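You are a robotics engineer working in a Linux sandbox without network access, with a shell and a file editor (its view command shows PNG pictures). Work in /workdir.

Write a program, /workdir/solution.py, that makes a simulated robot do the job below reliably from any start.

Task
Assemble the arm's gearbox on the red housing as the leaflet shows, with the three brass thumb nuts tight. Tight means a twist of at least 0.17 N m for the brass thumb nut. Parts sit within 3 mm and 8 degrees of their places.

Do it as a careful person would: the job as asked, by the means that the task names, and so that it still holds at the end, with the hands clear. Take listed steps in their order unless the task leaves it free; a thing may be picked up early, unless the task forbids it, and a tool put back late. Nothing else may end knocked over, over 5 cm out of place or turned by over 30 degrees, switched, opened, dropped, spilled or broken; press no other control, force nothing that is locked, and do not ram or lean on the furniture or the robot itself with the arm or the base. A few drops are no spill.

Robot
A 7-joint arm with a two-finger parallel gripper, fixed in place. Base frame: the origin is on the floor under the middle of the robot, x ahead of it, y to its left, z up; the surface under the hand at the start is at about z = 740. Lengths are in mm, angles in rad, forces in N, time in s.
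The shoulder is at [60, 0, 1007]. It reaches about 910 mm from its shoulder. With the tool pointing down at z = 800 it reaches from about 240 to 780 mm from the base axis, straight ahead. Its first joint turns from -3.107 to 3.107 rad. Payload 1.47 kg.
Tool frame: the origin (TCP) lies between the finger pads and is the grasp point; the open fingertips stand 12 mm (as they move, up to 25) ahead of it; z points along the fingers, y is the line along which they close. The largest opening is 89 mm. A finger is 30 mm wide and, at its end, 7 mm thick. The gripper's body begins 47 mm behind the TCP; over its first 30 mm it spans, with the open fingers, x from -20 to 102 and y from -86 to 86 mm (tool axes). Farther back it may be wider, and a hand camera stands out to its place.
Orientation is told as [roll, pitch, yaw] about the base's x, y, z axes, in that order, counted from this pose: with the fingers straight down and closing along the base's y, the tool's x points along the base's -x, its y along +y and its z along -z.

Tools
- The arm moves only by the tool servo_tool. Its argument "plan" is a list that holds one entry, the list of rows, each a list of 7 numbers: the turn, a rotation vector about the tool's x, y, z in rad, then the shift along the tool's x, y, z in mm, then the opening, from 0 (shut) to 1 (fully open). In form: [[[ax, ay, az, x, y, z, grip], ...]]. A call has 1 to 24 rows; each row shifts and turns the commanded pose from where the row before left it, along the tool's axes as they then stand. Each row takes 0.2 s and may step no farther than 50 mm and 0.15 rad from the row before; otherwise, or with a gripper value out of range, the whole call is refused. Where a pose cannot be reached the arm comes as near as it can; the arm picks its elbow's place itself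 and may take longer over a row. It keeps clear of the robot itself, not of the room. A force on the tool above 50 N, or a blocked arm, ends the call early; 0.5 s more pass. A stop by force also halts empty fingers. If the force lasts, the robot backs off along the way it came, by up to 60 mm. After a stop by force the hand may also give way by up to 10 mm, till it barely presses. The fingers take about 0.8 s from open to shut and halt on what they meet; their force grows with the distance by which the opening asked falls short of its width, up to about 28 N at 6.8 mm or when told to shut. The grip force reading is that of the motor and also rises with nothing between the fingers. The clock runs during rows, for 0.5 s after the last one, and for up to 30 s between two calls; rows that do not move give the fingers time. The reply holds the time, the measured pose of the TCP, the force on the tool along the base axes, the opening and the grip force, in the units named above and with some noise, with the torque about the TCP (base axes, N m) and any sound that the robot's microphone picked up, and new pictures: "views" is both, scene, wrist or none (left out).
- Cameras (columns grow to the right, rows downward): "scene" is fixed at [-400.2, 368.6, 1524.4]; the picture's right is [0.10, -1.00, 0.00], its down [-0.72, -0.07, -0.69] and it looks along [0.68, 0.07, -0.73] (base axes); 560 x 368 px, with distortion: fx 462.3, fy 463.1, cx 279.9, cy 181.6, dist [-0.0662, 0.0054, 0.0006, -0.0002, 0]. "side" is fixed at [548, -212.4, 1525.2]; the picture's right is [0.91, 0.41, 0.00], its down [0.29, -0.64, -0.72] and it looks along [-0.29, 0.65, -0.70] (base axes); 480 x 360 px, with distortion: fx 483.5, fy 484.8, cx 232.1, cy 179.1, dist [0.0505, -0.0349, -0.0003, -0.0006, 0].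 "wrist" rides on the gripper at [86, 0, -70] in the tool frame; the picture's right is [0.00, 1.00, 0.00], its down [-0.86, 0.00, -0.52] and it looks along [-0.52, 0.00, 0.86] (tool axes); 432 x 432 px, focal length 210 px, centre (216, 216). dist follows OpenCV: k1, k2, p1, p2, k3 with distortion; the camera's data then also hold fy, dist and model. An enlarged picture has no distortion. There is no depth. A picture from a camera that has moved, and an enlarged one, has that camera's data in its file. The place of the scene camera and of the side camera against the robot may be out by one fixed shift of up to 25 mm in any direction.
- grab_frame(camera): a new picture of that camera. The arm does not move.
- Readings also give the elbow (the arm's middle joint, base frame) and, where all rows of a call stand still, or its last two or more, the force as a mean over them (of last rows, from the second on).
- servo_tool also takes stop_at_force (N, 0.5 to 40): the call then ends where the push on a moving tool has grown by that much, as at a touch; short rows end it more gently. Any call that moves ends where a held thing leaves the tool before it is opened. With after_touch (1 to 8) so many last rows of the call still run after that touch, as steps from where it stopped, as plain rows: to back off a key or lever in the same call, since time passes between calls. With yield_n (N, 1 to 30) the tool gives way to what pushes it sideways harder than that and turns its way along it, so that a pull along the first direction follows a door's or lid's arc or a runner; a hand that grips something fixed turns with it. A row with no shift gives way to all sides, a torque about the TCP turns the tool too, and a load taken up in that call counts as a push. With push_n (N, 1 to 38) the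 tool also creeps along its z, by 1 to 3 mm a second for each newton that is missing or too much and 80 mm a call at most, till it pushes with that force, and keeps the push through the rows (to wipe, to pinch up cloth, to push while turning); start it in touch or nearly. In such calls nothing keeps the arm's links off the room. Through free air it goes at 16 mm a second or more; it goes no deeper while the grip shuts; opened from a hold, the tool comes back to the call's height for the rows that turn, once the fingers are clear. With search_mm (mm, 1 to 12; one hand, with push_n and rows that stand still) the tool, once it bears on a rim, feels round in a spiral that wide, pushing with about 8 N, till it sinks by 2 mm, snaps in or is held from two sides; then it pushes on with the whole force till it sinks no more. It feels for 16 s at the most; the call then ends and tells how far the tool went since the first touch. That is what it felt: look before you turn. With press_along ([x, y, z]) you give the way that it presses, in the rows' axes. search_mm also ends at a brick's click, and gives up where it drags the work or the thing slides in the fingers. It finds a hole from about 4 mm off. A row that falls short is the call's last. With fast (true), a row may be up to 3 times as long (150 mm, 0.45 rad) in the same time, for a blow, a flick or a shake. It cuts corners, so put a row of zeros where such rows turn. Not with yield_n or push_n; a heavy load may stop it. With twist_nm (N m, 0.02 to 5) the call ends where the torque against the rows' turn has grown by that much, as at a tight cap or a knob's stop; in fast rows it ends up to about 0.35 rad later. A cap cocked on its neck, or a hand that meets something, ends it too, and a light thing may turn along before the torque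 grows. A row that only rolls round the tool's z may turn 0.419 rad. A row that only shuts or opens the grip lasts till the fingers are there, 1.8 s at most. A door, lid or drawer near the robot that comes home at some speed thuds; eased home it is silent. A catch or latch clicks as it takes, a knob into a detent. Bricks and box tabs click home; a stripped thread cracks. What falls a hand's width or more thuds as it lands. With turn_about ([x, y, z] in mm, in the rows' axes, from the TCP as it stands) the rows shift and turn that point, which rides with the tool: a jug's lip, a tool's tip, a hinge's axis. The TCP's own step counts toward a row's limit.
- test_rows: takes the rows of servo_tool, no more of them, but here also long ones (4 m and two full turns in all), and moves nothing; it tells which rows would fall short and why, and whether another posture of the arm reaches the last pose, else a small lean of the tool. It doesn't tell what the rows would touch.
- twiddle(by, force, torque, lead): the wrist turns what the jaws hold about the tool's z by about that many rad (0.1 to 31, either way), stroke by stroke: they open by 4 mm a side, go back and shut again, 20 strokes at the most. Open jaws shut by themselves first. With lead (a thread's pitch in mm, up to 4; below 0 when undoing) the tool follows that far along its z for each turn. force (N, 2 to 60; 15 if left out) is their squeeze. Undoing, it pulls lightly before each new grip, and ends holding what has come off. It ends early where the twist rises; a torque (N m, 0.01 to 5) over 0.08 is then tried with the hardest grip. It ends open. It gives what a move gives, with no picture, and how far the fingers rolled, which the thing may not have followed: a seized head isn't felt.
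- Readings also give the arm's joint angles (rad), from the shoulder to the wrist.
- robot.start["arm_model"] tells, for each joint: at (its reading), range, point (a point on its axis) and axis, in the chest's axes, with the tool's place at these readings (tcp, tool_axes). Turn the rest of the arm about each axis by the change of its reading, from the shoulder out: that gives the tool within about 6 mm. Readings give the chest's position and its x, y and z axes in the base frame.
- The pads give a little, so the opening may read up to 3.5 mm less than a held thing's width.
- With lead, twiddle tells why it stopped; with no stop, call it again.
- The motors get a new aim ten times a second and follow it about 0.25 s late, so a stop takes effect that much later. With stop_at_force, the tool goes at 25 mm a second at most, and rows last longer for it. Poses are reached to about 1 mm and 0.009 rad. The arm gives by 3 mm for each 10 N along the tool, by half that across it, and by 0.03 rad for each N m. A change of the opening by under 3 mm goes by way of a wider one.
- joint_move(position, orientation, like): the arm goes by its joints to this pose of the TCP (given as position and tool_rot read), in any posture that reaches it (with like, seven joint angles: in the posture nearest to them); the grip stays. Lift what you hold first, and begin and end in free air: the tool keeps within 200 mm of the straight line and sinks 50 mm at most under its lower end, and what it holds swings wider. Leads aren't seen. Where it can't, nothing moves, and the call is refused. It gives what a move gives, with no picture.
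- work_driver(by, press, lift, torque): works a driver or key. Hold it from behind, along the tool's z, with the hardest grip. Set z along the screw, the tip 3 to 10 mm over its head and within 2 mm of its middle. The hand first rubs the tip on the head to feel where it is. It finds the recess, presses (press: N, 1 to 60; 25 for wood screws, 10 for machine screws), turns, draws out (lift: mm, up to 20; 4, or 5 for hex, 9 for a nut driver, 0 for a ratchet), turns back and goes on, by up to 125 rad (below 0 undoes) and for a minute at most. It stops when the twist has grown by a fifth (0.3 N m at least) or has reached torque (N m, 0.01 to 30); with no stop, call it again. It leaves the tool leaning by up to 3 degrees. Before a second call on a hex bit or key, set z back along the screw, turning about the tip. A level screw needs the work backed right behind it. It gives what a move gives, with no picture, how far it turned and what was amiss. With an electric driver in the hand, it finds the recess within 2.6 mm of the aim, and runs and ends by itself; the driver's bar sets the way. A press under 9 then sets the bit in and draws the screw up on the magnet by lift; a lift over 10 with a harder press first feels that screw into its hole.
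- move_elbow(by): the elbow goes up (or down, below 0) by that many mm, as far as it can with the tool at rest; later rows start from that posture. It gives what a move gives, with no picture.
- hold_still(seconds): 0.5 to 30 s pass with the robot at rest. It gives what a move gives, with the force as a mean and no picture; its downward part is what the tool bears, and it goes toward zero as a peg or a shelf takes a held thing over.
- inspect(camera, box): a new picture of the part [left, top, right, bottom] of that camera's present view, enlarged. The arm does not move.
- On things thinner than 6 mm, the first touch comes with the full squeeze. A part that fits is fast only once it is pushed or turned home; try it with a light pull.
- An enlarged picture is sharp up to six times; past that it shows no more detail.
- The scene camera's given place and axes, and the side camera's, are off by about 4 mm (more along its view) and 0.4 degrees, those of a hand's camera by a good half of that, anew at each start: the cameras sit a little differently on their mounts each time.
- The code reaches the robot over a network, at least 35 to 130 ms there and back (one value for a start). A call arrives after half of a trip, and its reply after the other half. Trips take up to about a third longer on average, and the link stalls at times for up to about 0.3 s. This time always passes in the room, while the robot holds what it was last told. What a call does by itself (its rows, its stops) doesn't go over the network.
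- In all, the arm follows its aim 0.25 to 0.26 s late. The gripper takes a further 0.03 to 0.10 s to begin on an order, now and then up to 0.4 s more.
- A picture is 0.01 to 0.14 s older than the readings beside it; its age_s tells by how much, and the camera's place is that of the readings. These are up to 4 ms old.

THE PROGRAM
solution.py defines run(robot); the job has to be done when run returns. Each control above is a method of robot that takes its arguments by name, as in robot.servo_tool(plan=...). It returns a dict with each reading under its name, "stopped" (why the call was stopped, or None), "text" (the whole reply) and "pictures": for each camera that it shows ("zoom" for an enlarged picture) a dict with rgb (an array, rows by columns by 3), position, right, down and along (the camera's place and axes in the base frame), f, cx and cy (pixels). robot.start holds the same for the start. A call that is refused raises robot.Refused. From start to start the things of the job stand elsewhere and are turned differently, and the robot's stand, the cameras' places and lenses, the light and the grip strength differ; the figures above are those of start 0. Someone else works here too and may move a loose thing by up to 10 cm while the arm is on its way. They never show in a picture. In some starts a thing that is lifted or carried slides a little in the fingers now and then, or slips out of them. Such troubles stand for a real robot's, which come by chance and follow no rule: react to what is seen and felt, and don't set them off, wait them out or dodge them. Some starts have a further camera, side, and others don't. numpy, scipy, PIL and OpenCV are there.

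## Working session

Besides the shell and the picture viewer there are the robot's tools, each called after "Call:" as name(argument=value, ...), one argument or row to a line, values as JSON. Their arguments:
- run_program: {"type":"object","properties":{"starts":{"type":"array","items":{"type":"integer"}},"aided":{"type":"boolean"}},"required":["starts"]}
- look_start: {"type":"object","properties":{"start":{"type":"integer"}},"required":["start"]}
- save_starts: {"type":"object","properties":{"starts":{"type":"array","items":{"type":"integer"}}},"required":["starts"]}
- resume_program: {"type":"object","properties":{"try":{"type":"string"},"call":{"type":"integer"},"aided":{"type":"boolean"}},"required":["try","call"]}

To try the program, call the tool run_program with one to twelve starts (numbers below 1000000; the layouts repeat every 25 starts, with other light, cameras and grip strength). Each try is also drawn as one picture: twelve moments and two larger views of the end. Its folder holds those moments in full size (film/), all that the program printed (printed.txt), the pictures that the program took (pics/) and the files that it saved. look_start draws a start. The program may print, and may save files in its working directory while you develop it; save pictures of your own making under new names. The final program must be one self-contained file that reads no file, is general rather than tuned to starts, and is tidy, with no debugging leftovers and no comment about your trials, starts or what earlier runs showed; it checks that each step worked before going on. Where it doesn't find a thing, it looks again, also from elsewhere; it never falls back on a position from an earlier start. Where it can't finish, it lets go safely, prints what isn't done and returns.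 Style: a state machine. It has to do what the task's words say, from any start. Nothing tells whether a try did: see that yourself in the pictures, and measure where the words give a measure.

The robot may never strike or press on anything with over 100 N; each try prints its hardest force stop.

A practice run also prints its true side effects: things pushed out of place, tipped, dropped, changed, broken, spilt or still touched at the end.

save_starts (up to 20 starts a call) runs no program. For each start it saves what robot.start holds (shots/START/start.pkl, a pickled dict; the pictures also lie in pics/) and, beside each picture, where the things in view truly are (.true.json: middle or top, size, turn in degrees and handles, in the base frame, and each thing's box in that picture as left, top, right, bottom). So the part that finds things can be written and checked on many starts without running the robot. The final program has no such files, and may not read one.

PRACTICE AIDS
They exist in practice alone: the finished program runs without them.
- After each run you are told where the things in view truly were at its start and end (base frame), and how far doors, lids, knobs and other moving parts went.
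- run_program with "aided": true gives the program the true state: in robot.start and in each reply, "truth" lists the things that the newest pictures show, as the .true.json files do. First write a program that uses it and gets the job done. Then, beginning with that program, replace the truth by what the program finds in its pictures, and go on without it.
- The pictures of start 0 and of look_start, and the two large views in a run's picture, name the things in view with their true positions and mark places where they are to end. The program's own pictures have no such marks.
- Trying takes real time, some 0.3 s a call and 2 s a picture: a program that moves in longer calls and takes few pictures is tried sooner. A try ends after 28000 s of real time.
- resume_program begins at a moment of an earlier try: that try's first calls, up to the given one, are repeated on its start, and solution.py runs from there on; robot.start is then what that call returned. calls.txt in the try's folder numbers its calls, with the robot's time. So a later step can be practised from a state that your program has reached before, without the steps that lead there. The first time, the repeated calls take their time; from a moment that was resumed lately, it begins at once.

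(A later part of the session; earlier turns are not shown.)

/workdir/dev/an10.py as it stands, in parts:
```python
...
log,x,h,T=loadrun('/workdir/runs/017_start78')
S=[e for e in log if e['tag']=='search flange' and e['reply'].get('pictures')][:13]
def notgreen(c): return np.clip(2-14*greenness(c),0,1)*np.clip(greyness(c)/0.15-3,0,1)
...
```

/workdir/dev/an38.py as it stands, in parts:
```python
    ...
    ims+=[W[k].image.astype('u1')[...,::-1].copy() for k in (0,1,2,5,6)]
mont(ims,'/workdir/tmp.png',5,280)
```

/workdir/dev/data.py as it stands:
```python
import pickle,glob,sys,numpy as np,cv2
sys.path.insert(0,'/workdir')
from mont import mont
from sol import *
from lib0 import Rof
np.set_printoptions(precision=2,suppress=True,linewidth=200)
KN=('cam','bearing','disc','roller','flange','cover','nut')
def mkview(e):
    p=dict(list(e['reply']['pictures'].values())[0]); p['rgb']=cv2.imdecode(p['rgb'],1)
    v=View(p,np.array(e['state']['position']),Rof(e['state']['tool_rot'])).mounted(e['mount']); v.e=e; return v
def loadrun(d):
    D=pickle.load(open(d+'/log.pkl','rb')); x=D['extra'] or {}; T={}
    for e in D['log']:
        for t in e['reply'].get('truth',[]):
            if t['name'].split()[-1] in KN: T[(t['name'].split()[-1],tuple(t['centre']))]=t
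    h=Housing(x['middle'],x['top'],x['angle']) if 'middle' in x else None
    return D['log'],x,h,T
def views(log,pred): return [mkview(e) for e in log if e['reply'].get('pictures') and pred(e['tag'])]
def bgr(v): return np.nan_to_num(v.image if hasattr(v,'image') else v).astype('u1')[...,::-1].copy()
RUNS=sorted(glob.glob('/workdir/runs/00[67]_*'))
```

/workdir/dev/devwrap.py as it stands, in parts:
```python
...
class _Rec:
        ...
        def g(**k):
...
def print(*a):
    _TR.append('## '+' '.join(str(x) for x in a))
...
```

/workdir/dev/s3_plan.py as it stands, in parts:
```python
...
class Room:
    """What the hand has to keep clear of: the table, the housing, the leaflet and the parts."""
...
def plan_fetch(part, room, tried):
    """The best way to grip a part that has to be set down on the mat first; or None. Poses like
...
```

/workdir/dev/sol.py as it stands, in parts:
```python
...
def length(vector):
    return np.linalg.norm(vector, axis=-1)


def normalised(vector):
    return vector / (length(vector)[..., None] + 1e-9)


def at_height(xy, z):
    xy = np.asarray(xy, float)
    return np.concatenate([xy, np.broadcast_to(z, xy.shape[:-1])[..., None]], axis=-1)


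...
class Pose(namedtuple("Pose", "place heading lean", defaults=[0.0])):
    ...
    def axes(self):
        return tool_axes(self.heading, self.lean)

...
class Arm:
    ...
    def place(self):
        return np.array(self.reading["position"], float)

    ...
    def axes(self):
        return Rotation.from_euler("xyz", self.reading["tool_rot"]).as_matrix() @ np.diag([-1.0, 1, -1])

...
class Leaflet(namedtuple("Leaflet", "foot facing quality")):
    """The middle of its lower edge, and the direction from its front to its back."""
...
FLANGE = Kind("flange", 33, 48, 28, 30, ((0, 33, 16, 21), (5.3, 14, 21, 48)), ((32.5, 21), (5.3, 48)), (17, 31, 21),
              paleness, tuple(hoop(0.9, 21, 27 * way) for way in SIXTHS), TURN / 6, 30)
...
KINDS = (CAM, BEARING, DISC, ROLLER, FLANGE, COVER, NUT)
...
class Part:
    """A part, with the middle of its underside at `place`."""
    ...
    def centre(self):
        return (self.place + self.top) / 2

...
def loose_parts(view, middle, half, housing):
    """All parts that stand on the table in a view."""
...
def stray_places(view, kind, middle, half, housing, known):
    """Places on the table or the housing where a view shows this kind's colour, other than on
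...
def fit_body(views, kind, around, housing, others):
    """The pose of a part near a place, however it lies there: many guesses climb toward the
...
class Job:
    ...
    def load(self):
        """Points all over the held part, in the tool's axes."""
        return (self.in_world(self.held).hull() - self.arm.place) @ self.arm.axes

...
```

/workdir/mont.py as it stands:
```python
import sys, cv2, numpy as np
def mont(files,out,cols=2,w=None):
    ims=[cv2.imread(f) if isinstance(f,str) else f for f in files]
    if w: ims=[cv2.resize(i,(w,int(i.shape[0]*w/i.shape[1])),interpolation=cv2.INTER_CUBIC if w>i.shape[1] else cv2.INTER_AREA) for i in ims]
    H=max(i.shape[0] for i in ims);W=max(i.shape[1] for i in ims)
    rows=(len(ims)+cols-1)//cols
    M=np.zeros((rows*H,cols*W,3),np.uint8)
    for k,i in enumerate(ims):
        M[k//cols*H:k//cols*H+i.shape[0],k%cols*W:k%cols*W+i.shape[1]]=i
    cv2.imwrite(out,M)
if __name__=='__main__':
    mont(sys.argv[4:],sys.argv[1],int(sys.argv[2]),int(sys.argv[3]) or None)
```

```bash
cd /workdir/dev; python3 - <<'E'
from data import *
for s in (70,107):
    log,x,h,_=loadrun(f'/workdir/runs/033_start{s}'); print(s,h.middle)
    n=0
    for e in log:
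        if e['tag']=='x poke' and 'stop_at_force' in e['args']:
            st=e['state']; n+=1
            if n<22: print(e['n'],e['args']['stop_at_force'],np.array(st['position'])-[*h.middle,0],np.degrees(st['tool_rot']).round(1),st['wrist_force'],st['torque'],st['grip_width'],(st['stopped'] or '')[:20])
    print([ (e['n'],[(t['centre'],t['yaw'],t['tilt']) for t in e['reply'].get('truth',[]) if 'cover' in t['name']]) for e in log if e['tag'].startswith(('check_hold cover','locate cover','search cover'))  and e['reply'].get('pictures')])
E
grep "## try" ../runs/033_start70/trace.txt ../runs/033_start107/trace.txt | cut -d: -f2
```

```text
70 [408.7  408.73]
324 10 [  0.5    1.17 849.6 ] [  0.    0.  -84.3] [-2.4, 0.2, 3.8] [0.07, -0.1, -0.11] 43.1 
325 25 [  0.2    1.47 881.3 ] [  0.   -0.1 -84.2] [0.4, 0.3, -1.2] [0.04, -0.01, -0.01] 43.1 
328 10 [  0.     1.97 866.3 ] [  0.3   0.  -84.3] [-1.2, -0.3, 0.6] [0.04, -0.04, -0.02] 43.1 stopped in row 10: t
330 10 [ -1.7    1.17 866.5 ] [  0.    0.2 -83.8] [3.8, 0.1, 0.3] [0.05, -0.01, 0.0] 43.1 stopped in row 5: th
332 10 [ -0.3    0.37 849.7 ] [  0.1   0.3 -84.5] [1.9, 2.3, 1.1] [0.01, 0.0, -0.23] 43.1 
333 25 [ -1.8    1.27 882.6 ] [  0.1   0.1 -84.2] [-0.4, 0.3, -0.9] [0.0, -0.02, -0.01] 43.1 
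336 10 [  1.3    3.17 876.2 ] [ -0.1   0.1 -84.3] [-0.5, -0.1, -1.3] [0.02, 0.04, 0.03] 43.1 stopped in row 6: th
338 10 [ -1.1    1.07 866.6 ] [  0.    0.1 -84.3] [-0.2, -0.2, 0.6] [0.0, 0.05, -0.06] 43.1 stopped in row 9: th
340 10 [ -0.1    2.97 866.6 ] [  0.    0.2 -84.4] [0.8, 0.6, 0.2] [0.04, 0.01, -0.09] 42.8 stopped in row 5: th
342 10 [  0.9    1.17 866.5 ] [  0.    0.2 -83.9] [0.0, 0.4, 0.7] [0.0, 0.03, -0.01] 42.8 stopped in row 6: th
344 10 [ -1.2    1.67 866.6 ] [ -0.1   0.2 -83.9] [-0.3, 0.4, 0.6] [0.03, -0.07, -0.03] 42.8 stopped in row 6: th
346 10 [  0.9    2.57 866.6 ] [ -0.1   0.2 -84.5] [-1.4, -1.2, -0.6] [0.05, 0.0, -0.01] 42.8 stopped in row 5: th
348 10 [  0.6    2.07 866.6 ] [ -0.1   0.3 -83.9] [-1.1, 0.2, -0.2] [0.09, -0.04, 0.0] 42.8 stopped in row 5: th
350 10 [  0.1    2.97 866.6 ] [  0.    0.  -84.3] [0.2, 1.4, -0.4] [0.02, -0.03, 0.01] 42.8 stopped in row 6: th
352 10 [ -0.1    1.07 866.6 ] [  0.    0.  -84.3] [0.0, -0.6, 1.3] [0.06, -0.02, 0.02] 42.8 stopped in row 6: th
353 25 [ -0.6    0.77 882.1 ] [  0.   -0.1 -84.3] [-0.7, 1.2, -0.5] [0.02, -0.01, -0.02] 42.8 
356 10 [  1.     1.97 866.9 ] [  0.    0.  -83.8] [-1.4, -0.9, 0.0] [0.06, -0.04, 0.01] 42.8 stopped in row 10: t
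358 10 [  0.7    0.67 866.5 ] [  0.    0.  -84.3] [-0.9, 0.1, 0.0] [0.07, -0.04, 0.01] 42.8 stopped in row 6: th
360 10 [  0.9    2.17 866.6 ] [  0.    0.  -83.9] [-0.2, -0.2, 0.4] [0.1, -0.06, -0.03] 42.8 stopped in row 6: th
362 10 [  1.1    0.07 866.4 ] [  0.    0.  -83.9] [-0.9, 0.6, 0.2] [0.09, -0.07, -0.04] 42.8 stopped in row 6: th
364 10 [ -0.8    1.07 866.7 ] [  0.    0.1 -84.4] [0.5, 0.2, 0.2] [0.09, -0.06, -0.02] 42.8 stopped in row 5: th
[(311, [([572.0, 346.0, 748.0], 12.0, 0)]), (322, [([400.0, 412.0, 862.0], 75.0, 0)]), (519, [([279.0, 541.0, 748.0], 86.0, 0)]), (528, [([402.0, 410.0, 862.0], 75.0, 0)])]
107 [337.95 479.41]
385 10 [  0.95   0.49 866.5 ] [  0.    0.  -84.3] [-1.4, -0.7, 0.5] [-0.03, 0.07, -0.02] 43.0 stopped in row 10: t
387 10 [  0.15   0.29 849.8 ] [  0.1   0.  -84.7] [-3.0, -3.9, 3.7] [0.03, 0.0, -0.2] 43.0 
388 25 [  1.15  -0.01 882.7 ] [  0.    0.  -84.3] [-0.3, -0.7, -0.8] [0.03, -0.01, 0.01] 43.0 
391 10 [  0.65   1.29 867.3 ] [  0.    0.2 -84.3] [-0.2, -0.2, 0.3] [0.01, 0.06, 0.03] 42.6 stopped in row 10: t
393 10 [ -0.35   1.19 867.1 ] [  0.2  -0.2 -84.3] [-0.2, 0.1, 0.1] [0.04, -0.07, 0.0] 42.6 stopped in row 5: th
395 10 [ -0.75   1.89 867.  ] [  0.2  -0.2 -83.8] [-0.3, 0.3, 0.6] [0.06, -0.05, -0.03] 42.6 stopped in row 6: th
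397 10 [  0.55   1.29 867.  ] [  0.1   0.1 -84.2] [-0.5, -0.2, 0.0] [0.06, -0.01, 0.0] 42.6 stopped in row 5: th
399 10 [ -1.35  -0.51 866.9 ] [  0.1   0.1 -84.2] [1.0, 0.2, -0.8] [0.08, -0.09, 0.01] 42.6 stopped in row 5: th
401 10 [  0.25   2.09 866.9 ] [  0.1   0.1 -84.2] [-1.0, -1.7, 0.7] [0.03, -0.01, 0.02] 42.6 stopped in row 5: th
403 10 [ -0.85   0.29 866.9 ] [  0.1   0.1 -83.7] [0.4, -0.4, 1.3] [-0.01, 0.05, 0.06] 42.6 stopped in row 6: th
405 10 [ -0.85   1.99 866.7 ] [  0.1   0.1 -84.2] [-0.9, -1.0, 0.2] [0.05, -0.08, 0.0] 42.6 stopped in row 5: th
407 10 [  0.15   0.29 866.6 ] [  0.1   0.1 -84.2] [-0.1, 0.1, 0.7] [-0.05, 0.0, -0.02] 42.6 stopped in row 5: th
408 25 [ -0.55  -0.31 882.7 ] [  0.1   0.1 -84.2] [0.5, -0.1, -0.3] [-0.01, -0.03, 0.0] 42.6 
411 10 [ -0.15   0.59 866.7 ] [  0.1   0.1 -84.7] [-0.4, 0.3, 0.5] [-0.02, -0.02, -0.04] 42.6 stopped in row 10: t
413 10 [  0.55  -0.31 866.5 ] [  0.1   0.1 -85.2] [-0.6, -1.3, 0.3] [-0.01, -0.03, -0.02] 42.6 stopped in row 6: th
415 10 [ -0.05   0.59 866.5 ] [  0.    0.1 -84.7] [0.0, -0.3, -0.2] [-0.01, -0.05, 0.06] 42.6 stopped in row 6: th
417 10 [  1.35   0.49 866.7 ] [  0.    0.1 -84.7] [-0.7, -0.3, 0.4] [0.02, -0.01, 0.0] 42.6 stopped in row 5: th
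419 10 [ -1.15   0.79 866.6 ] [ -0.2   0.1 -85.2] [0.0, 0.4, -0.6] [0.04, -0.07, 0.01] 42.6 stopped in row 6: th
421 10 [  1.45   0.09 866.5 ] [ -0.1   0.1 -84.7] [-1.0, -1.3, 0.4] [0.04, -0.03, 0.0] 42.6 stopped in row 6: th
423 10 [ -1.05  -0.91 866.5 ] [  0.    0.2 -84.7] [1.9, 1.8, -0.6] [0.03, -0.09, -0.01] 42.6 stopped in row 6: th
425 10 [ -1.05   0.39 866.6 ] [ -0.1   0.2 -84.7] [-0.1, 1.2, 0.3] [0.06, -0.04, -0.01] 42.6 stopped in row 6: th
[(373, [([585.0, 337.0, 748.0], 127.0, 0)]), (382, [([341.0, 473.0, 860.0], -159.0, 0)]), (595, [([386.0, 267.0, 748.0], -157.0, 0)]), (604, [([340.0, 473.0, 861.0], -163.0, 0)])]
## try 0 [-0.17 -0.51  0.  ] 0.006932775922849577
## try 1 [-0.32  0.84  0.  ] 0.00322977157646398
## try 2 [-1.   -0.29  0.  ] 0.00489074413212387
## try 3 [-0.07 -0.77  0.  ] 0.0021190023836974436
## try 4 [ 0.89 -0.12  0.  ] -0.0035437852137096826
## try 5 [ 0.23 -0.4   0.  ] 0.003957850023681098
## try 6 [ 0.01 -0.16  0.  ] 0.008907597222439723
## try 7 [-0.42  0.01  0.  ] 9.60985746227827e-05
## try 8 [-0.31  0.13  0.  ] -0.0003033454515062317
## try 9 [ 0.3 -0.7  0. ] 0.006900406153674266
## try 0 [ 0.18 -0.89  0.  ] -0.001401634260030371
## try 1 [-0.54  0.16  0.  ] -0.006119234470276624
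## try 2 [ 0.34 -0.08  0.  ] 0.0065730386778039
## try 3 [ 0.51 -0.29  0.  ] 0.0010894263199262566
## try 4 [ 0.47 -0.58  0.  ] -0.005863920624250674
## try 5 [-0.1  -0.23  0.  ] 0.011930480891080397
## try 6 [-0.79  0.52  0.  ] -0.0038392932289065262
## try 7 [-0.82 -0.5   0.  ] -0.0005548590637685091
## try 8 [1.11 0.08 0.  ] -0.002190389769370804
## try 9 [ 0.75 -0.1   0.  ] -0.00482924606950863
```

```bash
cd /workdir/dev; cat fe.py; cat > an42.py <<'E'
from data import *
log,x,h,_=loadrun('/workdir/runs/033_start52')
V=[v for v in views(log,lambda t:t.startswith(('search flange','examine flange'))) if v.e['n']>281]
P=np.array([376,361,740.]); ims=[]
for v in V:
    t=[(t['centre'],t['tilt']) for t in v.e['reply'].get('truth',[]) if 'flange' in t['name']]
    if v.e['tag'].startswith('search'):
        S=[(p.kind.name,p.place.round().tolist(),round(p.quality,2)) for p in loose_parts(v,P,60,h)]
        print(v.e['n'],'search',t,S)
    if t and len(ims)<18: ims.append(cv2.putText(bgr(v),f"{v.e['n']} {v.e['tag'][:3]}",(5,30),0,1,(255,0,255),2))
mont(ims,'/workdir/tmp.png',6,260)
E
OMP_NUM_THREADS=1 python3 an42.py
```

```text
# fe.py RUN KIND [max] : refit the examine groups of a run against the truth
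from data import *
import time
from multiprocessing import Pool
def groups(run,kind):
    log,x,h,T=loadrun('/workdir/runs/'+run); tr=open('/workdir/runs/'+run+'/trace.txt').read().split('\n'); out=[]; ns=[]
    for l in tr:
        if l.startswith('===='): ns=[]; tag=l[5:]
        elif ' inspect ' in l: ns.append(int(l.split()[0]))
        elif l.startswith('## examine') and tag=='examine '+kind:
            lead=np.array(l.split('[')[1].split(']')[0].split(),float); E=[log[n-1] for n in ns]
            t=[t for e in E for t in e['reply'].get('truth',[]) if kind in t['name'] and length(np.array(t['centre'])-lead)<30][:1]
            out.append((run,kind,lead,E,h,t))
    return out
def one(g):
    run,kind,lead,E,h,t=g; t0=time.time(); p=fit_body([mkview(e) for e in E],{q.name:q for q in KINDS}[kind],lead,h,[])
    return f"{run[-2:]} {kind} truth {[(q['centre'],q['tilt']) for q in t]} fit {p.centre.round()} {np.degrees(p.tilt):.0f} q{p.quality:.2f} {time.time()-t0:.0f}s"
if __name__=='__main__':
    G=[g for d in sorted(glob.glob('/workdir/runs/%s*'%sys.argv[1])) for k in sys.argv[2].split(',') for g in groups(d.split('/')[-1],k)[:int(sys.argv[3]) if len(sys.argv)>3 else 9]]
    print('\n'.join(Pool(2).map(one,G)))
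284 search [([376.0, 361.0, 764.0], 121)] []
302 search [([376.0, 361.0, 764.0], 121)] []
322 search [([376.0, 361.0, 764.0], 121)] []
342 search [([376.0, 361.0, 764.0], 121)] []
362 search [([376.0, 361.0, 764.0], 121)] []
364 search [([376.0, 361.0, 764.0], 121)] []
374 search [([376.0, 361.0, 764.0], 121)] []
384 search [([376.0, 361.0, 764.0], 121)] []
394 search [([376.0, 361.0, 764.0], 121)] []
405 search [([376.0, 361.0, 764.0], 121)] []
407 search [([376.0, 361.0, 764.0], 121)] []
409 search [([376.0, 361.0, 764.0], 121)] []
420 search [([376.0, 361.0, 764.0], 121)] []
422 search [([376.0, 361.0, 764.0], 121)] []
433 search [([376.0, 361.0, 764.0], 121)] []
435 search [([376.0, 361.0, 764.0], 121)] []
437 search [([376.0, 361.0, 764.0], 121)] []
440 search [([376.0, 361.0, 764.0], 121)] []
466 search [([376.0, 361.0, 764.0], 121)] []
476 search [([376.0, 361.0, 764.0], 121)] []
478 search [([376.0, 361.0, 764.0], 121)] []
480 search [([376.0, 361.0, 764.0], 121)] []
482 search [([376.0, 361.0, 764.0], 121)] []
```

View /workdir/tmp.png

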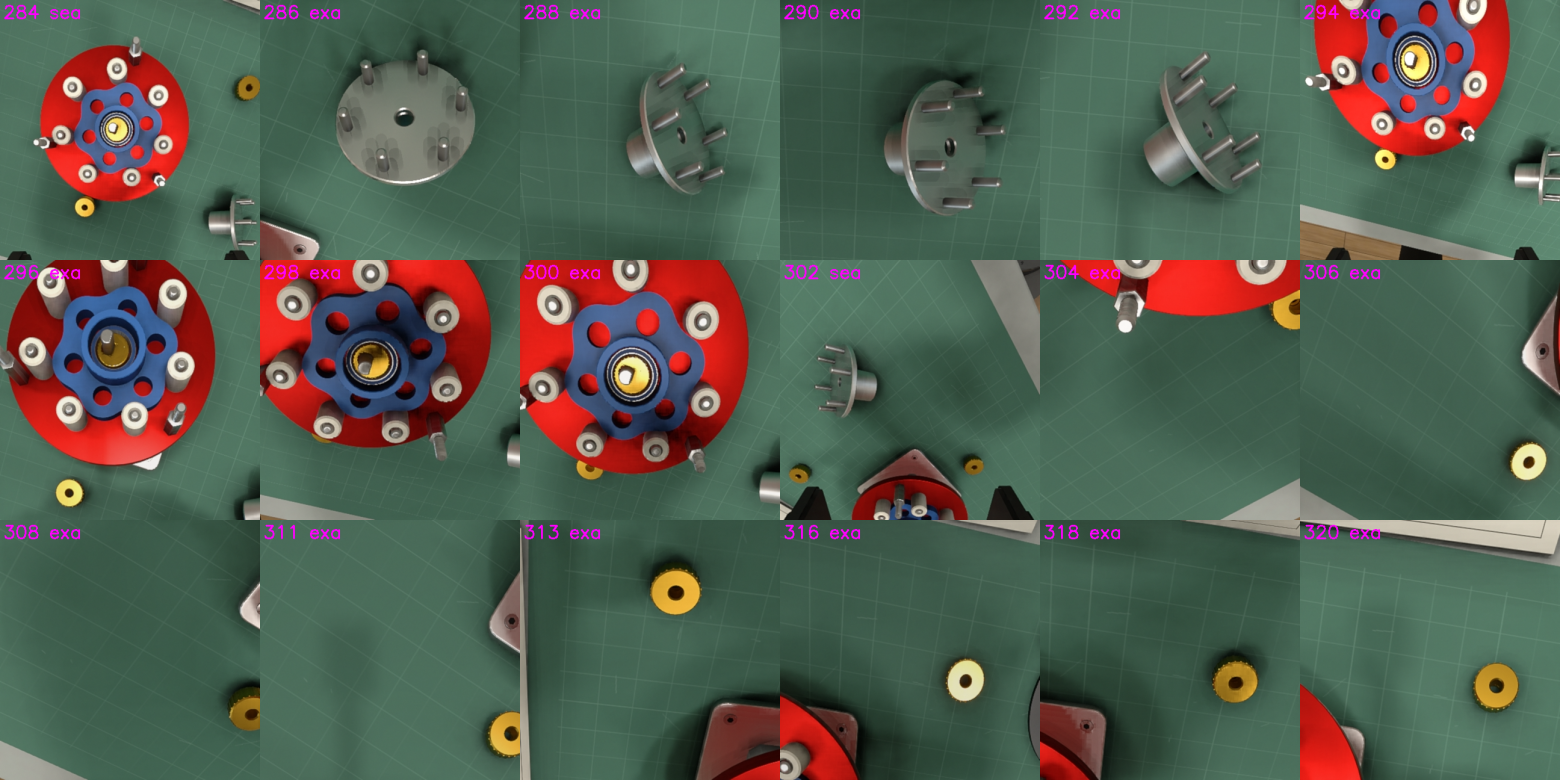

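```bash
cd /workdir/dev; sed -n 140,299p s3_plan.py; cat > an43.py <<'E'
from data import *
log,x,h,_=loadrun('/workdir/runs/033_start52')
V=[mkview(log[n-1]) for n in (286,288,290,292)]
v=mkview(log[283]); print(stray_places(v,FLANGE,at_height(h.middle,h.table),170,h,[])[:3])
print([t for t in v.e['reply']['truth'] if 'flange' in t['name']])
for lead in ([376,361,764.],[380,355,764.],[370,368,764.]):
    p=fit_body(V,FLANGE,np.array(lead),h,[]); print(p.centre,np.degrees(p.tilt),p.axis,p.quality)
room=Room(h,Leaflet(*x['leaflet']),[Part({k.name:k for k in KINDS}[n],pl,t) for n,pl,t in x['loose']+x['fitted']])
print(plan_fetch(p,room,[]))
E
OMP_NUM_THREADS=1 python3 an43.py
```

```text
                     *start.toward(goal, t)[1:]) for s, t in zip(shares, turned)]
        needs = [self.headroom(pose, load) for pose in line]
        way, level = [], start.place[2]
        for k, pose in enumerate(line[:-1]):
            if needs[k + 1] > level + 0.5:
                way += [pose.at(level)] * (k > 0)
                level = max(needs[k:k + 9])
                way.append(pose.at(level))
            elif turned[k] == 1 > turned[k - 1]:
                way.append(pose.at(level))
        return way + [goal.at(max(level, goal.place[2]))] + [goal] * bool(level > goal.place[2] + 0.5)

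    def free_radius(self, place):
        return (length(self.columns[:, :2] - place[:2]) - self.columns[:, 2]).min()


@dataclass
class Grasp:
    pose: Pose
    width: float
    opening: float
    rest_lean: float = None   # the lean at which the part is set down, if it cannot be fitted as it is held
    slanting: bool = False    # the hand comes and leaves along its fingers

    def raised(self, rise):
        return self.pose.shifted(-rise * self.pose.axes[:, 2] / np.cos(self.pose.lean) if self.slanting else rise * UP)


def within_reach(pose):
    """Whether the arm can work at a pose. Near the robot, the fingers cannot point far outward."""
    outward = np.arcsin(pose.axes[:2, 2] @ unit(azimuth(pose.place)))
    return (min(pose.reach_margin(), pose.shifted(50 * UP).reach_margin()) > 0
            and outward < max(0.4, length(pose.place[:2] - SHOULDER) / 600 - 0.15))


def plan_grasp(part, room):
    """The best way to grip an upright part squarely, on the tool's axis; or None."""
    kind = part.kind
    place = part.place + (kind.tips + fingertip(kind.waist)) * UP
    for opening in (kind.waist + 16, kind.waist + 9):
        hand = hand_points(kind.waist, opening)
        poses = [Pose(place, azimuth(place) + turn) for turn in HEADINGS[::2]]
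        gaps = [(room.clearance(pose, hand), pose) for pose in poses if within_reach(pose)]
        merits = [(min(gap, 12) - 2 * abs(pose.heading - azimuth(place)), pose) for gap, pose in gaps if gap > 2.5]
        if merits:
            return Grasp(max(merits, key=lambda pair: pair[0])[1], kind.waist, opening)
    return None


def fetch_options(part, table):
    """Every way to grip a part however it lies, with a cost for the tilt that it keeps when it
    is set down, for a grip askew, for the drop that is left and for a short line of contact."""
    kind, axis, ahead = part.kind, np.array(part.axis), azimuth(part.place)
    turns = np.r_[HEADINGS[::4], wrap(bearing_of(axis) - ahead + np.array([0, np.pi]))]
    asides, depths = (grid.ravel() for grid in np.meshgrid(np.arange(-12, 13, 3.0), np.arange(-5, 13, 1.0)))
    for (_, radius, bottom, top), turn, lean in product(kind.body, turns, LEANS):
        axes = tool_axes(ahead + turn, lean)
        along, width = axis @ axes, 2 * radius
        upright_at = lean
        if abs(along[1]) < 0.13:
            upright_at = wrap(np.arctan2(along[0], -along[2]) - 0.25, np.pi if kind.reversible else TURN) + 0.25
        elif kind.radius <= 15 and radius > 0.9 * kind.radius:
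            width = 2 * kind.depth(along[[0, 2, 1]])
        else:
            continue
        if width > 78:
            continue
        middles = np.c_[asides, 0 * asides, fingertip(width) - depths]
        ridge = (top - bottom) * along if abs(along[1]) < 0.97 else 1.6 * radius * UP @ axes
        line = middles[:, None] + np.linspace(-0.5, 0.5, 20)[:, None] * ridge
        contact = length(ridge) * ((np.abs(line[..., 0]) < PAD_HALF_WIDTH - 1.5)
                                   & (line[..., 2] < fingertip(width) - 1.5)).mean(axis=1)
        places = part.place + (bottom + top) / 2 * axis - middles @ axes.T
        rest_lean = np.clip(upright_at, -0.6, 1.1)
        rest_axes = tool_axes(0.0, rest_lean)
        centres = middles + (kind.height - bottom - top) / 2 * along
        drops = centres @ rest_axes[2] - kind.depth(rest_axes @ along) + pad_drop(width, rest_lean) + 1.5
        tilt = abs(upright_at - rest_lean) if abs(along[1]) < 0.13 else part.tilt + 0.3
        askew = abs(along[1]) * length(along[[0, 2]])
        costs = (10 * tilt + 15 * (tilt > 1.9) + 10 * askew + 0.4 * np.maximum(drops, 0)
                 + 0.6 * np.maximum(0, 9 - contact) + 0.1 * np.maximum(0, 5 - depths)
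                 + 1.5 * abs(lean) + 0.3 * abs(turn) + 0.05 * np.abs(asides) + 0.05 * abs(width - kind.waist))
        fit = (contact > 3) & (places[:, 2] - pad_drop(width, lean) > table + 1.5)
        if fit.any():
            yield costs[fit], Pose(places[fit], ahead + turn, lean), width, rest_lean


def pad_drop(width, lean):
    """How far the pads' lowest corner hangs under the TCP."""
    return fingertip(width) * np.cos(lean) + PAD_HALF_WIDTH * abs(np.sin(lean))


def plan_fetch(part, room, tried):
    """The best way to grip a part that has to be set down on the mat first; or None. Poses like
    those already tried, and a squeeze past its neighbours, come last."""
    def tightness(gap):
        return np.where(gap > -1, 0.25 * np.maximum(0, 7 - gap) + 7 * np.maximum(0, 2 - gap), np.inf)

    housing, best, least = room.housing, None, np.inf
    sheltered = part.centre[2] < housing.top - 20 and length(part.centre[:2] - housing.middle) < PLATE_RADIUS + 25
    options = sorted(fetch_options(part, housing.table), key=lambda option: option[0].min())
    for (costs, poses, width, rest_lean), spare in product(options, (13, 7)):
        costs = costs + 0.15 * (13 - spare) + sum(
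            (8 if abs(poses.lean - old.lean) < 0.3 else 4) * (length(poses.place - old.place) < 25)
            for old in tried if abs(wrap(poses.heading - old.heading, np.pi)) < 0.3)
        if costs.min() >= least or not within_reach(poses._replace(place=poses.place[costs.argmin()])):
            continue
        opening = min(FULL_OPENING, round(width) + spare)
        slanting = abs(poses.lean) > 0.3 and (sheltered or part.tilt > 0.3 and part.kind.radius > 30)
        hand = hand_points(round(width), opening)
        grasps = Grasp(poses, width, opening, rest_lean, slanting)
        bounds = costs + tightness(room.clearance(poses, hand[::7], slanting))
        bounds = np.where(fouls(part, grasps, hand[::7]), np.inf, bounds)
        for k in np.argsort(bounds)[:8]:
            grasp = replace(grasps, pose=poses._replace(place=poses.place[k]))
            if bounds[k] < least and within_reach(grasp.raised(30)) and not fouls(part, grasp, hand):
                gaps = [room.clearance(grasp.raised(rise), hand, slanting and rise < 30)
                        for rise in ((0, 10, 20, 30) if slanting else (0,))]
                cost = costs[k] + tightness(min(gaps))
                if cost < least:
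                    best, least = grasp, cost
    return best


def fouls(part, grasp, hand):
    """Whether the hand, on its way to a grasp with one place or many, meets the part elsewhere
    than between the pads."""
    def meets(rise, points, margin):
        points = grasp.raised(rise).place[..., None, :] + points @ grasp.pose.axes.T
        return part.kind.holds((points - part.place) @ part.axes, margin).any(axis=-1)

    if part.kind.reversible:
        return False
    outer = hand[np.abs(hand[:, 1]) > grasp.width / 2 + 2.5]
    return np.any([meets(0, hand, -1.0)] + [meets(rise, outer, 1.0) for rise in (-1, 6, 12, 20, 30)], axis=0)


def plan_rest(held, load, start, lean, room, outward):
    """A pose with this lean that sets the held part down on a free place of the mat, where it
    can be gripped squarely; or None. `load` holds the part's points in the tool's axes, and
    the hand arrives with the lean of `start`."""
    housing, kind = room.housing, held.kind
    hand = hand_points(kind.waist, kind.waist + 16)
    places = [at_height(housing.middle, housing.table) + about_z(outward) @ [a, b, 0]
              for a in range(-110, 71, 20) for b in range(-260, 261, 20)]
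    places = [place for place in places if length(place[:2] - housing.middle) > 125
              and 320 < length(place[:2] - SHOULDER) < 640]
    turns = np.array([-1.8, -1.5, -1.2, 1.2, 1.5, 1.8]) if lean > 0.9 else HEADINGS[::4]
    rise = max(-(load @ tool_axes(0.0, lean)[2]).min(), pad_drop(kind.waist, lean) + 1.5)
    for margin in (40, 22, 10):
        roomy = [place for place in places if room.free_radius(place) > kind.radius + margin]
        for place in sorted(roomy, key=lambda place: length(place - start.place))[:40]:
            for heading in sorted(azimuth(place) + turns, key=lambda heading: abs(heading - start.heading)):
                pose = Pose(place - tool_axes(heading, lean) @ held.centre, heading, lean).at(housing.table + rise)
                arriving = pose._replace(lean=start.lean).shifted(15 * UP)
                if all(within_reach(p) and room.clearance(p, hand) > 4 for p in (pose, arriving)):
                    if plan_grasp(Part(kind, place), room):
                        return pose
                    break
    return None
[(np.float32(0.28009942), array([368.63, 373.74, 764.08]))]
[{'name': 'output flange', 'centre': [376.0, 361.0, 764.0], 'size': [66.0, 66.0, 48.0], 'yaw': -117.0, 'tilt': 121, 'foot_top_z': [714.0, 813.0]}]
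[376.98 360.8  765.73] 121.36807123998445 (np.float64(-0.8279240101015353), np.float64(0.20877330027731042), np.float64(-0.5205338995533425)) 0.5701052094953225
[376.65 360.68 765.81] 120.99460141455019 (np.float64(-0.8288943096961379), np.float64(0.21852503890695366), np.float64(-0.5149573076713034)) 0.5728468109140127
[376.79 360.86 765.81] 121.00565870714574 (np.float64(-0.8291411309295552), np.float64(0.21719474489664295), np.float64(-0.5151227288731018)) 0.5787142517693417
Grasp(pose=Pose(place=array([353.75, 366.89, 775.01]), heading=np.float64(2.885397553979445), lean=-0.5), width=28, opening=41, rest_lean=np.float64(1.1), slanting=True)
```

```bash
cd /workdir/dev; cat > an44.py <<'E'
from data import *
from multiprocessing import Pool
import sol
K={q.name:q for q in KINDS}
def groups(d):
    try: log,x,h,T=loadrun(d)
    except Exception: return []
    tr=open(d+'/trace.txt').read().split('\n'); out=[]; G=[]
    for l in tr:
        if l.startswith('===='): G.append([l[5:],[],None])
        elif ' inspect ' in l and G: G[-1][1].append(int(l.split()[0]))
        elif l.startswith('## examine'): G[-1][2]=np.array(l.split('[')[1].split(']')[0].split(),float)
    for tag,ns,lead in G:
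        if tag.startswith('examine') and len(ns)>1:
            E=[log[n-1] for n in ns]; kind=tag.split()[1]
            if lead is None:
                A=np.zeros((3,3)); b=np.zeros(3)
                for e in E:
                    v=mkview(e); r=normalised(v.axes@np.r_[(216-v.centre)/v.focal,1]); w=1 if min(e['args']['box'])>0 and max(e['args']['box'])<432 else .02
                    M=w*(np.eye(3)-np.outer(r,r)); A+=M; b+=M@v.eye
                lead=np.linalg.solve(A,b); lead[2]=(h.table if lead[2]<h.top-5 else h.top+15)+K[kind].height/2
            t=[t for e in E for t in e['reply'].get('truth',[]) if kind in t['name'] and length(np.array(t['centre'])-lead)<45][:1]
            out.append((d[14:],kind,lead,E,h,t,any('truth' in e['reply'] for e in E)))
    return out
def one(g):
    run,kind,lead,E,h,t,aided=g; p=fit_body([mkview(e) for e in E],K[kind],lead,h,[])
    return run,kind,aided,t,p.centre,p.tilt,p.quality,length(p.centre[:2]-h.middle),lead[2]>h.top
if __name__=='__main__':
    G=[g for d in sorted(glob.glob('/workdir/runs/0*')) if int(d.split('/')[-1][:3])>=16 for g in groups(d)]
    pickle.dump(G,open('exam.pkl','wb')); print(len(G),{k:sum(g[1]==k for g in G) for k in K})
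    R=Pool(2).map(one,[g for g in G if g[1]=='flange'])
    for r in R: print(r[0],r[2],[(q['centre'],q['tilt']) for q in r[3]],r[4].round(),round(np.degrees(r[5])),f'q{r[6]:.2f} d{r[7]:.0f}',r[8])
E
OMP_NUM_THREADS=1 timeout 570 python3 an44.py
```

```text
398 {'cam': 49, 'bearing': 74, 'disc': 16, 'roller': 144, 'flange': 61, 'cover': 16, 'nut': 38}
017_start77 True [([344.0, 251.0, 764.0], 0)] [343. 251. 763.] 1 q1.86 d267 False
017_start78 True [] [367. 441. 812.] 119 q0.15 d48 True
017_start78 True [] [339. 184. 772.] 91 q0.24 d296 False
017_start78 True [] [195. 335. 771.] 91 q0.29 d203 False
017_start78 True [] [117. 402. 765.] 120 q0.27 d234 False
017_start78 True [] [272. 249. 768.] 112 q0.25 d240 False
017_start78 True [] [490. 646. 771.] 103 q0.46 d226 False
017_start78 True [] [600. 527. 772.] 83 q0.49 d266 False
017_start78 True [] [564. 550. 769.] 107 q0.55 d236 False
017_start78 True [] [518. 610. 771.] 104 q0.57 d222 False
017_start78 True [] [448. 697. 769.] 109 q1.00 d244 False
017_start78 True [] [559. 556. 769.] 106 q0.55 d234 False
017_start78 True [] [396. 756. 769.] 119 q0.97 d283 False
017_start78 True [] [490. 656. 776.] 69 q0.44 d233 False
017_start78 True [] [322. 911. 776.] 66 q0.34 d432 False
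017_start78 True [] [461. 681. 769.] 108 q0.99 d236 False
017_start78 True [] [554. 562. 770.] 107 q0.53 d231 False
017_start78 True [] [379. 779. 767.] 119 q0.76 d302 False
017_start78 True [] [474. 664. 769.] 109 q0.99 d230 False
017_start78 True [] [559. 556. 769.] 107 q0.54 d234 False
017_start78 True [] [392. 764. 766.] 119 q0.95 d290 False
017_start78 True [] [460. 682. 770.] 107 q0.99 d237 False
017_start78 True [] [562. 552. 769.] 107 q0.54 d235 False
017_start78 True [] [390. 765. 768.] 119 q0.97 d290 False
017_start78 True [] [455. 688. 770.] 108 q1.02 d240 False
017_start78 True [] [552. 565. 770.] 107 q0.52 d230 False
017_start78 True [] [390. 764. 768.] 120 q0.80 d289 False
017_start78 True [] [463. 678. 769.] 107 q0.92 d235 False
017_start78 True [] [554. 562. 769.] 107 q0.54 d231 False
017_start78 True [] [391. 761. 768.] 118 q0.76 d286 False
017_start78 True [] [489. 641. 767.] 115 q0.55 d221 False
017_start78 True [] [465. 675. 770.] 108 q0.80 d233 False
017_start78 True [] [555. 561. 770.] 107 q0.54 d232 False
017_start78 True [] [384. 766. 768.] 115 q0.47 d290 False
017_start78 True [] [465. 676. 769.] 108 q0.79 d234 False
017_start80 True [([450.0, 507.0, 828.0], 15)] [450. 507. 827.] 15 q1.84 d10 True
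017_start80 True [([509.0, 382.0, 764.0], 0)] [509. 382. 763.] 0 q2.00 d148 False
019_start103 True [([377.0, 333.0, 764.0], 0)] [376. 333. 762.] 0 q2.07 d151 False
019_start84 True [([450.0, 355.0, 764.0], 0)] [450. 355. 763.] 0 q2.13 d131 False
020_start111 False [] [ 333. -154.  763.] 0 q1.90 d225 False
026_start80 True [([487.0, 416.0, 764.0], 0)] [488. 416. 763.] 0 q2.00 d108 False
033_start52 True [([350.0, 276.0, 764.0], 0)] [350. 276. 764.] 0 q2.01 d244 False
033_start52 True [([343.0, 315.0, 764.0], 0)] [343. 315. 764.] 0 q2.02 d204 False
033_start52 True [([376.0, 361.0, 764.0], 121)] [377. 361. 766.] 120 q0.58 d171 False
033_start52 True [] [305. 512. 820.] 0 q0.10 d3 True
033_start52 True [] [188. 492. 766.] 121 q-0.21 d117 False
033_start52 True [] [439. 500. 773.] 90 q-0.10 d138 False
033_start52 True [] [260. 402. 772.] 93 q-0.13 d120 False
033_start52 True [] [395. 655. 773.] 94 q0.24 d167 False
033_start52 True [] [376. 367. 767.] 117 q0.10 d165 False
033_start52 True [] [231. 592. 770.] 107 q-0.14 d106 False
033_start52 True [] [261. 401. 773.] 95 q-0.11 d121 False
033_start52 True [] [178. 351. 773.] 92 q0.20 d206 False
033_start52 True [] [378. 543. 767.] 116 q-0.06 d80 False
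033_start52 True [] [475. 577. 773.] 86 q0.50 d183 False
033_start52 True [([376.0, 361.0, 764.0], 121)] [376. 361. 766.] 120 q0.48 d171 False
033_start52 True [] [-60. 591. 772.] 90 q0.23 d371 False
033_start52 True [] [491. 116. 769.] 112 q0.22 d441 False
033_start52 True [] [574. 205. 767.] 117 q0.22 d412 False
033_start52 True [] [633. 224. 769.] 113 q0.16 d440 False
033_start52 True [] [695. 256. 771.] 103 q0.25 d470 False
```

```bash
cd /workdir/dev; cat > an45.py <<'E'
from an44 import *
if __name__=='__main__':
    G=[g for g in pickle.load(open('exam.pkl','rb')) if g[6] and g[1]!='flange']
    R=Pool(2).map(one,G); pickle.dump(R,open('exam_r.pkl','wb'))
    for k in K:
        def ok(r): return r[3] and length(np.array(r[3][0]['centre'])-r[4])<(12 if k=='cover' else 4)
        L=[r for r in R if r[1]==k]
        print(k,'true',[(round(r[6],2),r[3][0]['tilt']) for r in sorted(filter(ok,L),key=lambda r:r[6])[:7]])
        print('   false',[(round(r[6],2),round(r[7]),int(r[8]),'near' if r[3] else '') for r in sorted((r for r in L if not ok(r)),key=lambda r:-r[6])[:14]])
E
OMP_NUM_THREADS=1 timeout 575 python3 an45.py; cat d5x.py
```

```text
_P=0.55
def _hook(job,rec,state):
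    arm=job.arm
    if not hasattr(job,'_rng'):
        job._rng=np.random.default_rng(int(rec.start['pictures']['scene']['rgb'].sum())%100000); job._drop=False; orig=arm._send
        job.todo=[STEPS[i] for i in (0,1,2,3,5,7,10,11,12)]
        job.missing=lambda kind: sum(p.kind is kind for p in job.loose+job.fitted)<sum(s.kind is kind for s in STEPS)
        for st in STEPS[-3:]: st.seat=34.0
        def send(rows,**o):
            if job._drop and len(rows)>4:
                job._drop=False; k=job._rng.integers(len(rows)//3,len(rows)); rows=[list(r) for r in rows[:k+2]]
                for r in rows[k:]: r[6]=(arm.width+14)/89
                arm.holding=0; orig(rows,**o); arm.set_opening(0); raise Setback('drop')
            return orig(rows,**o)
        arm._send=send
    job._drop=state==job.carry and job._rng.random()<(0.6 if job.step.kind in(ROLLER,FLANGE) else 0.4) and len(job.failures)<3
    if state==job.tighten: job.twisted=True; return job.release
def run(robot): _drive(robot,_hook)
```

```bash
cd /workdir/dev; (OMP_NUM_THREADS=1 nohup python3 an45.py > an45.out 2>&1 &) ; sleep 2
```

```text
(no output)
```

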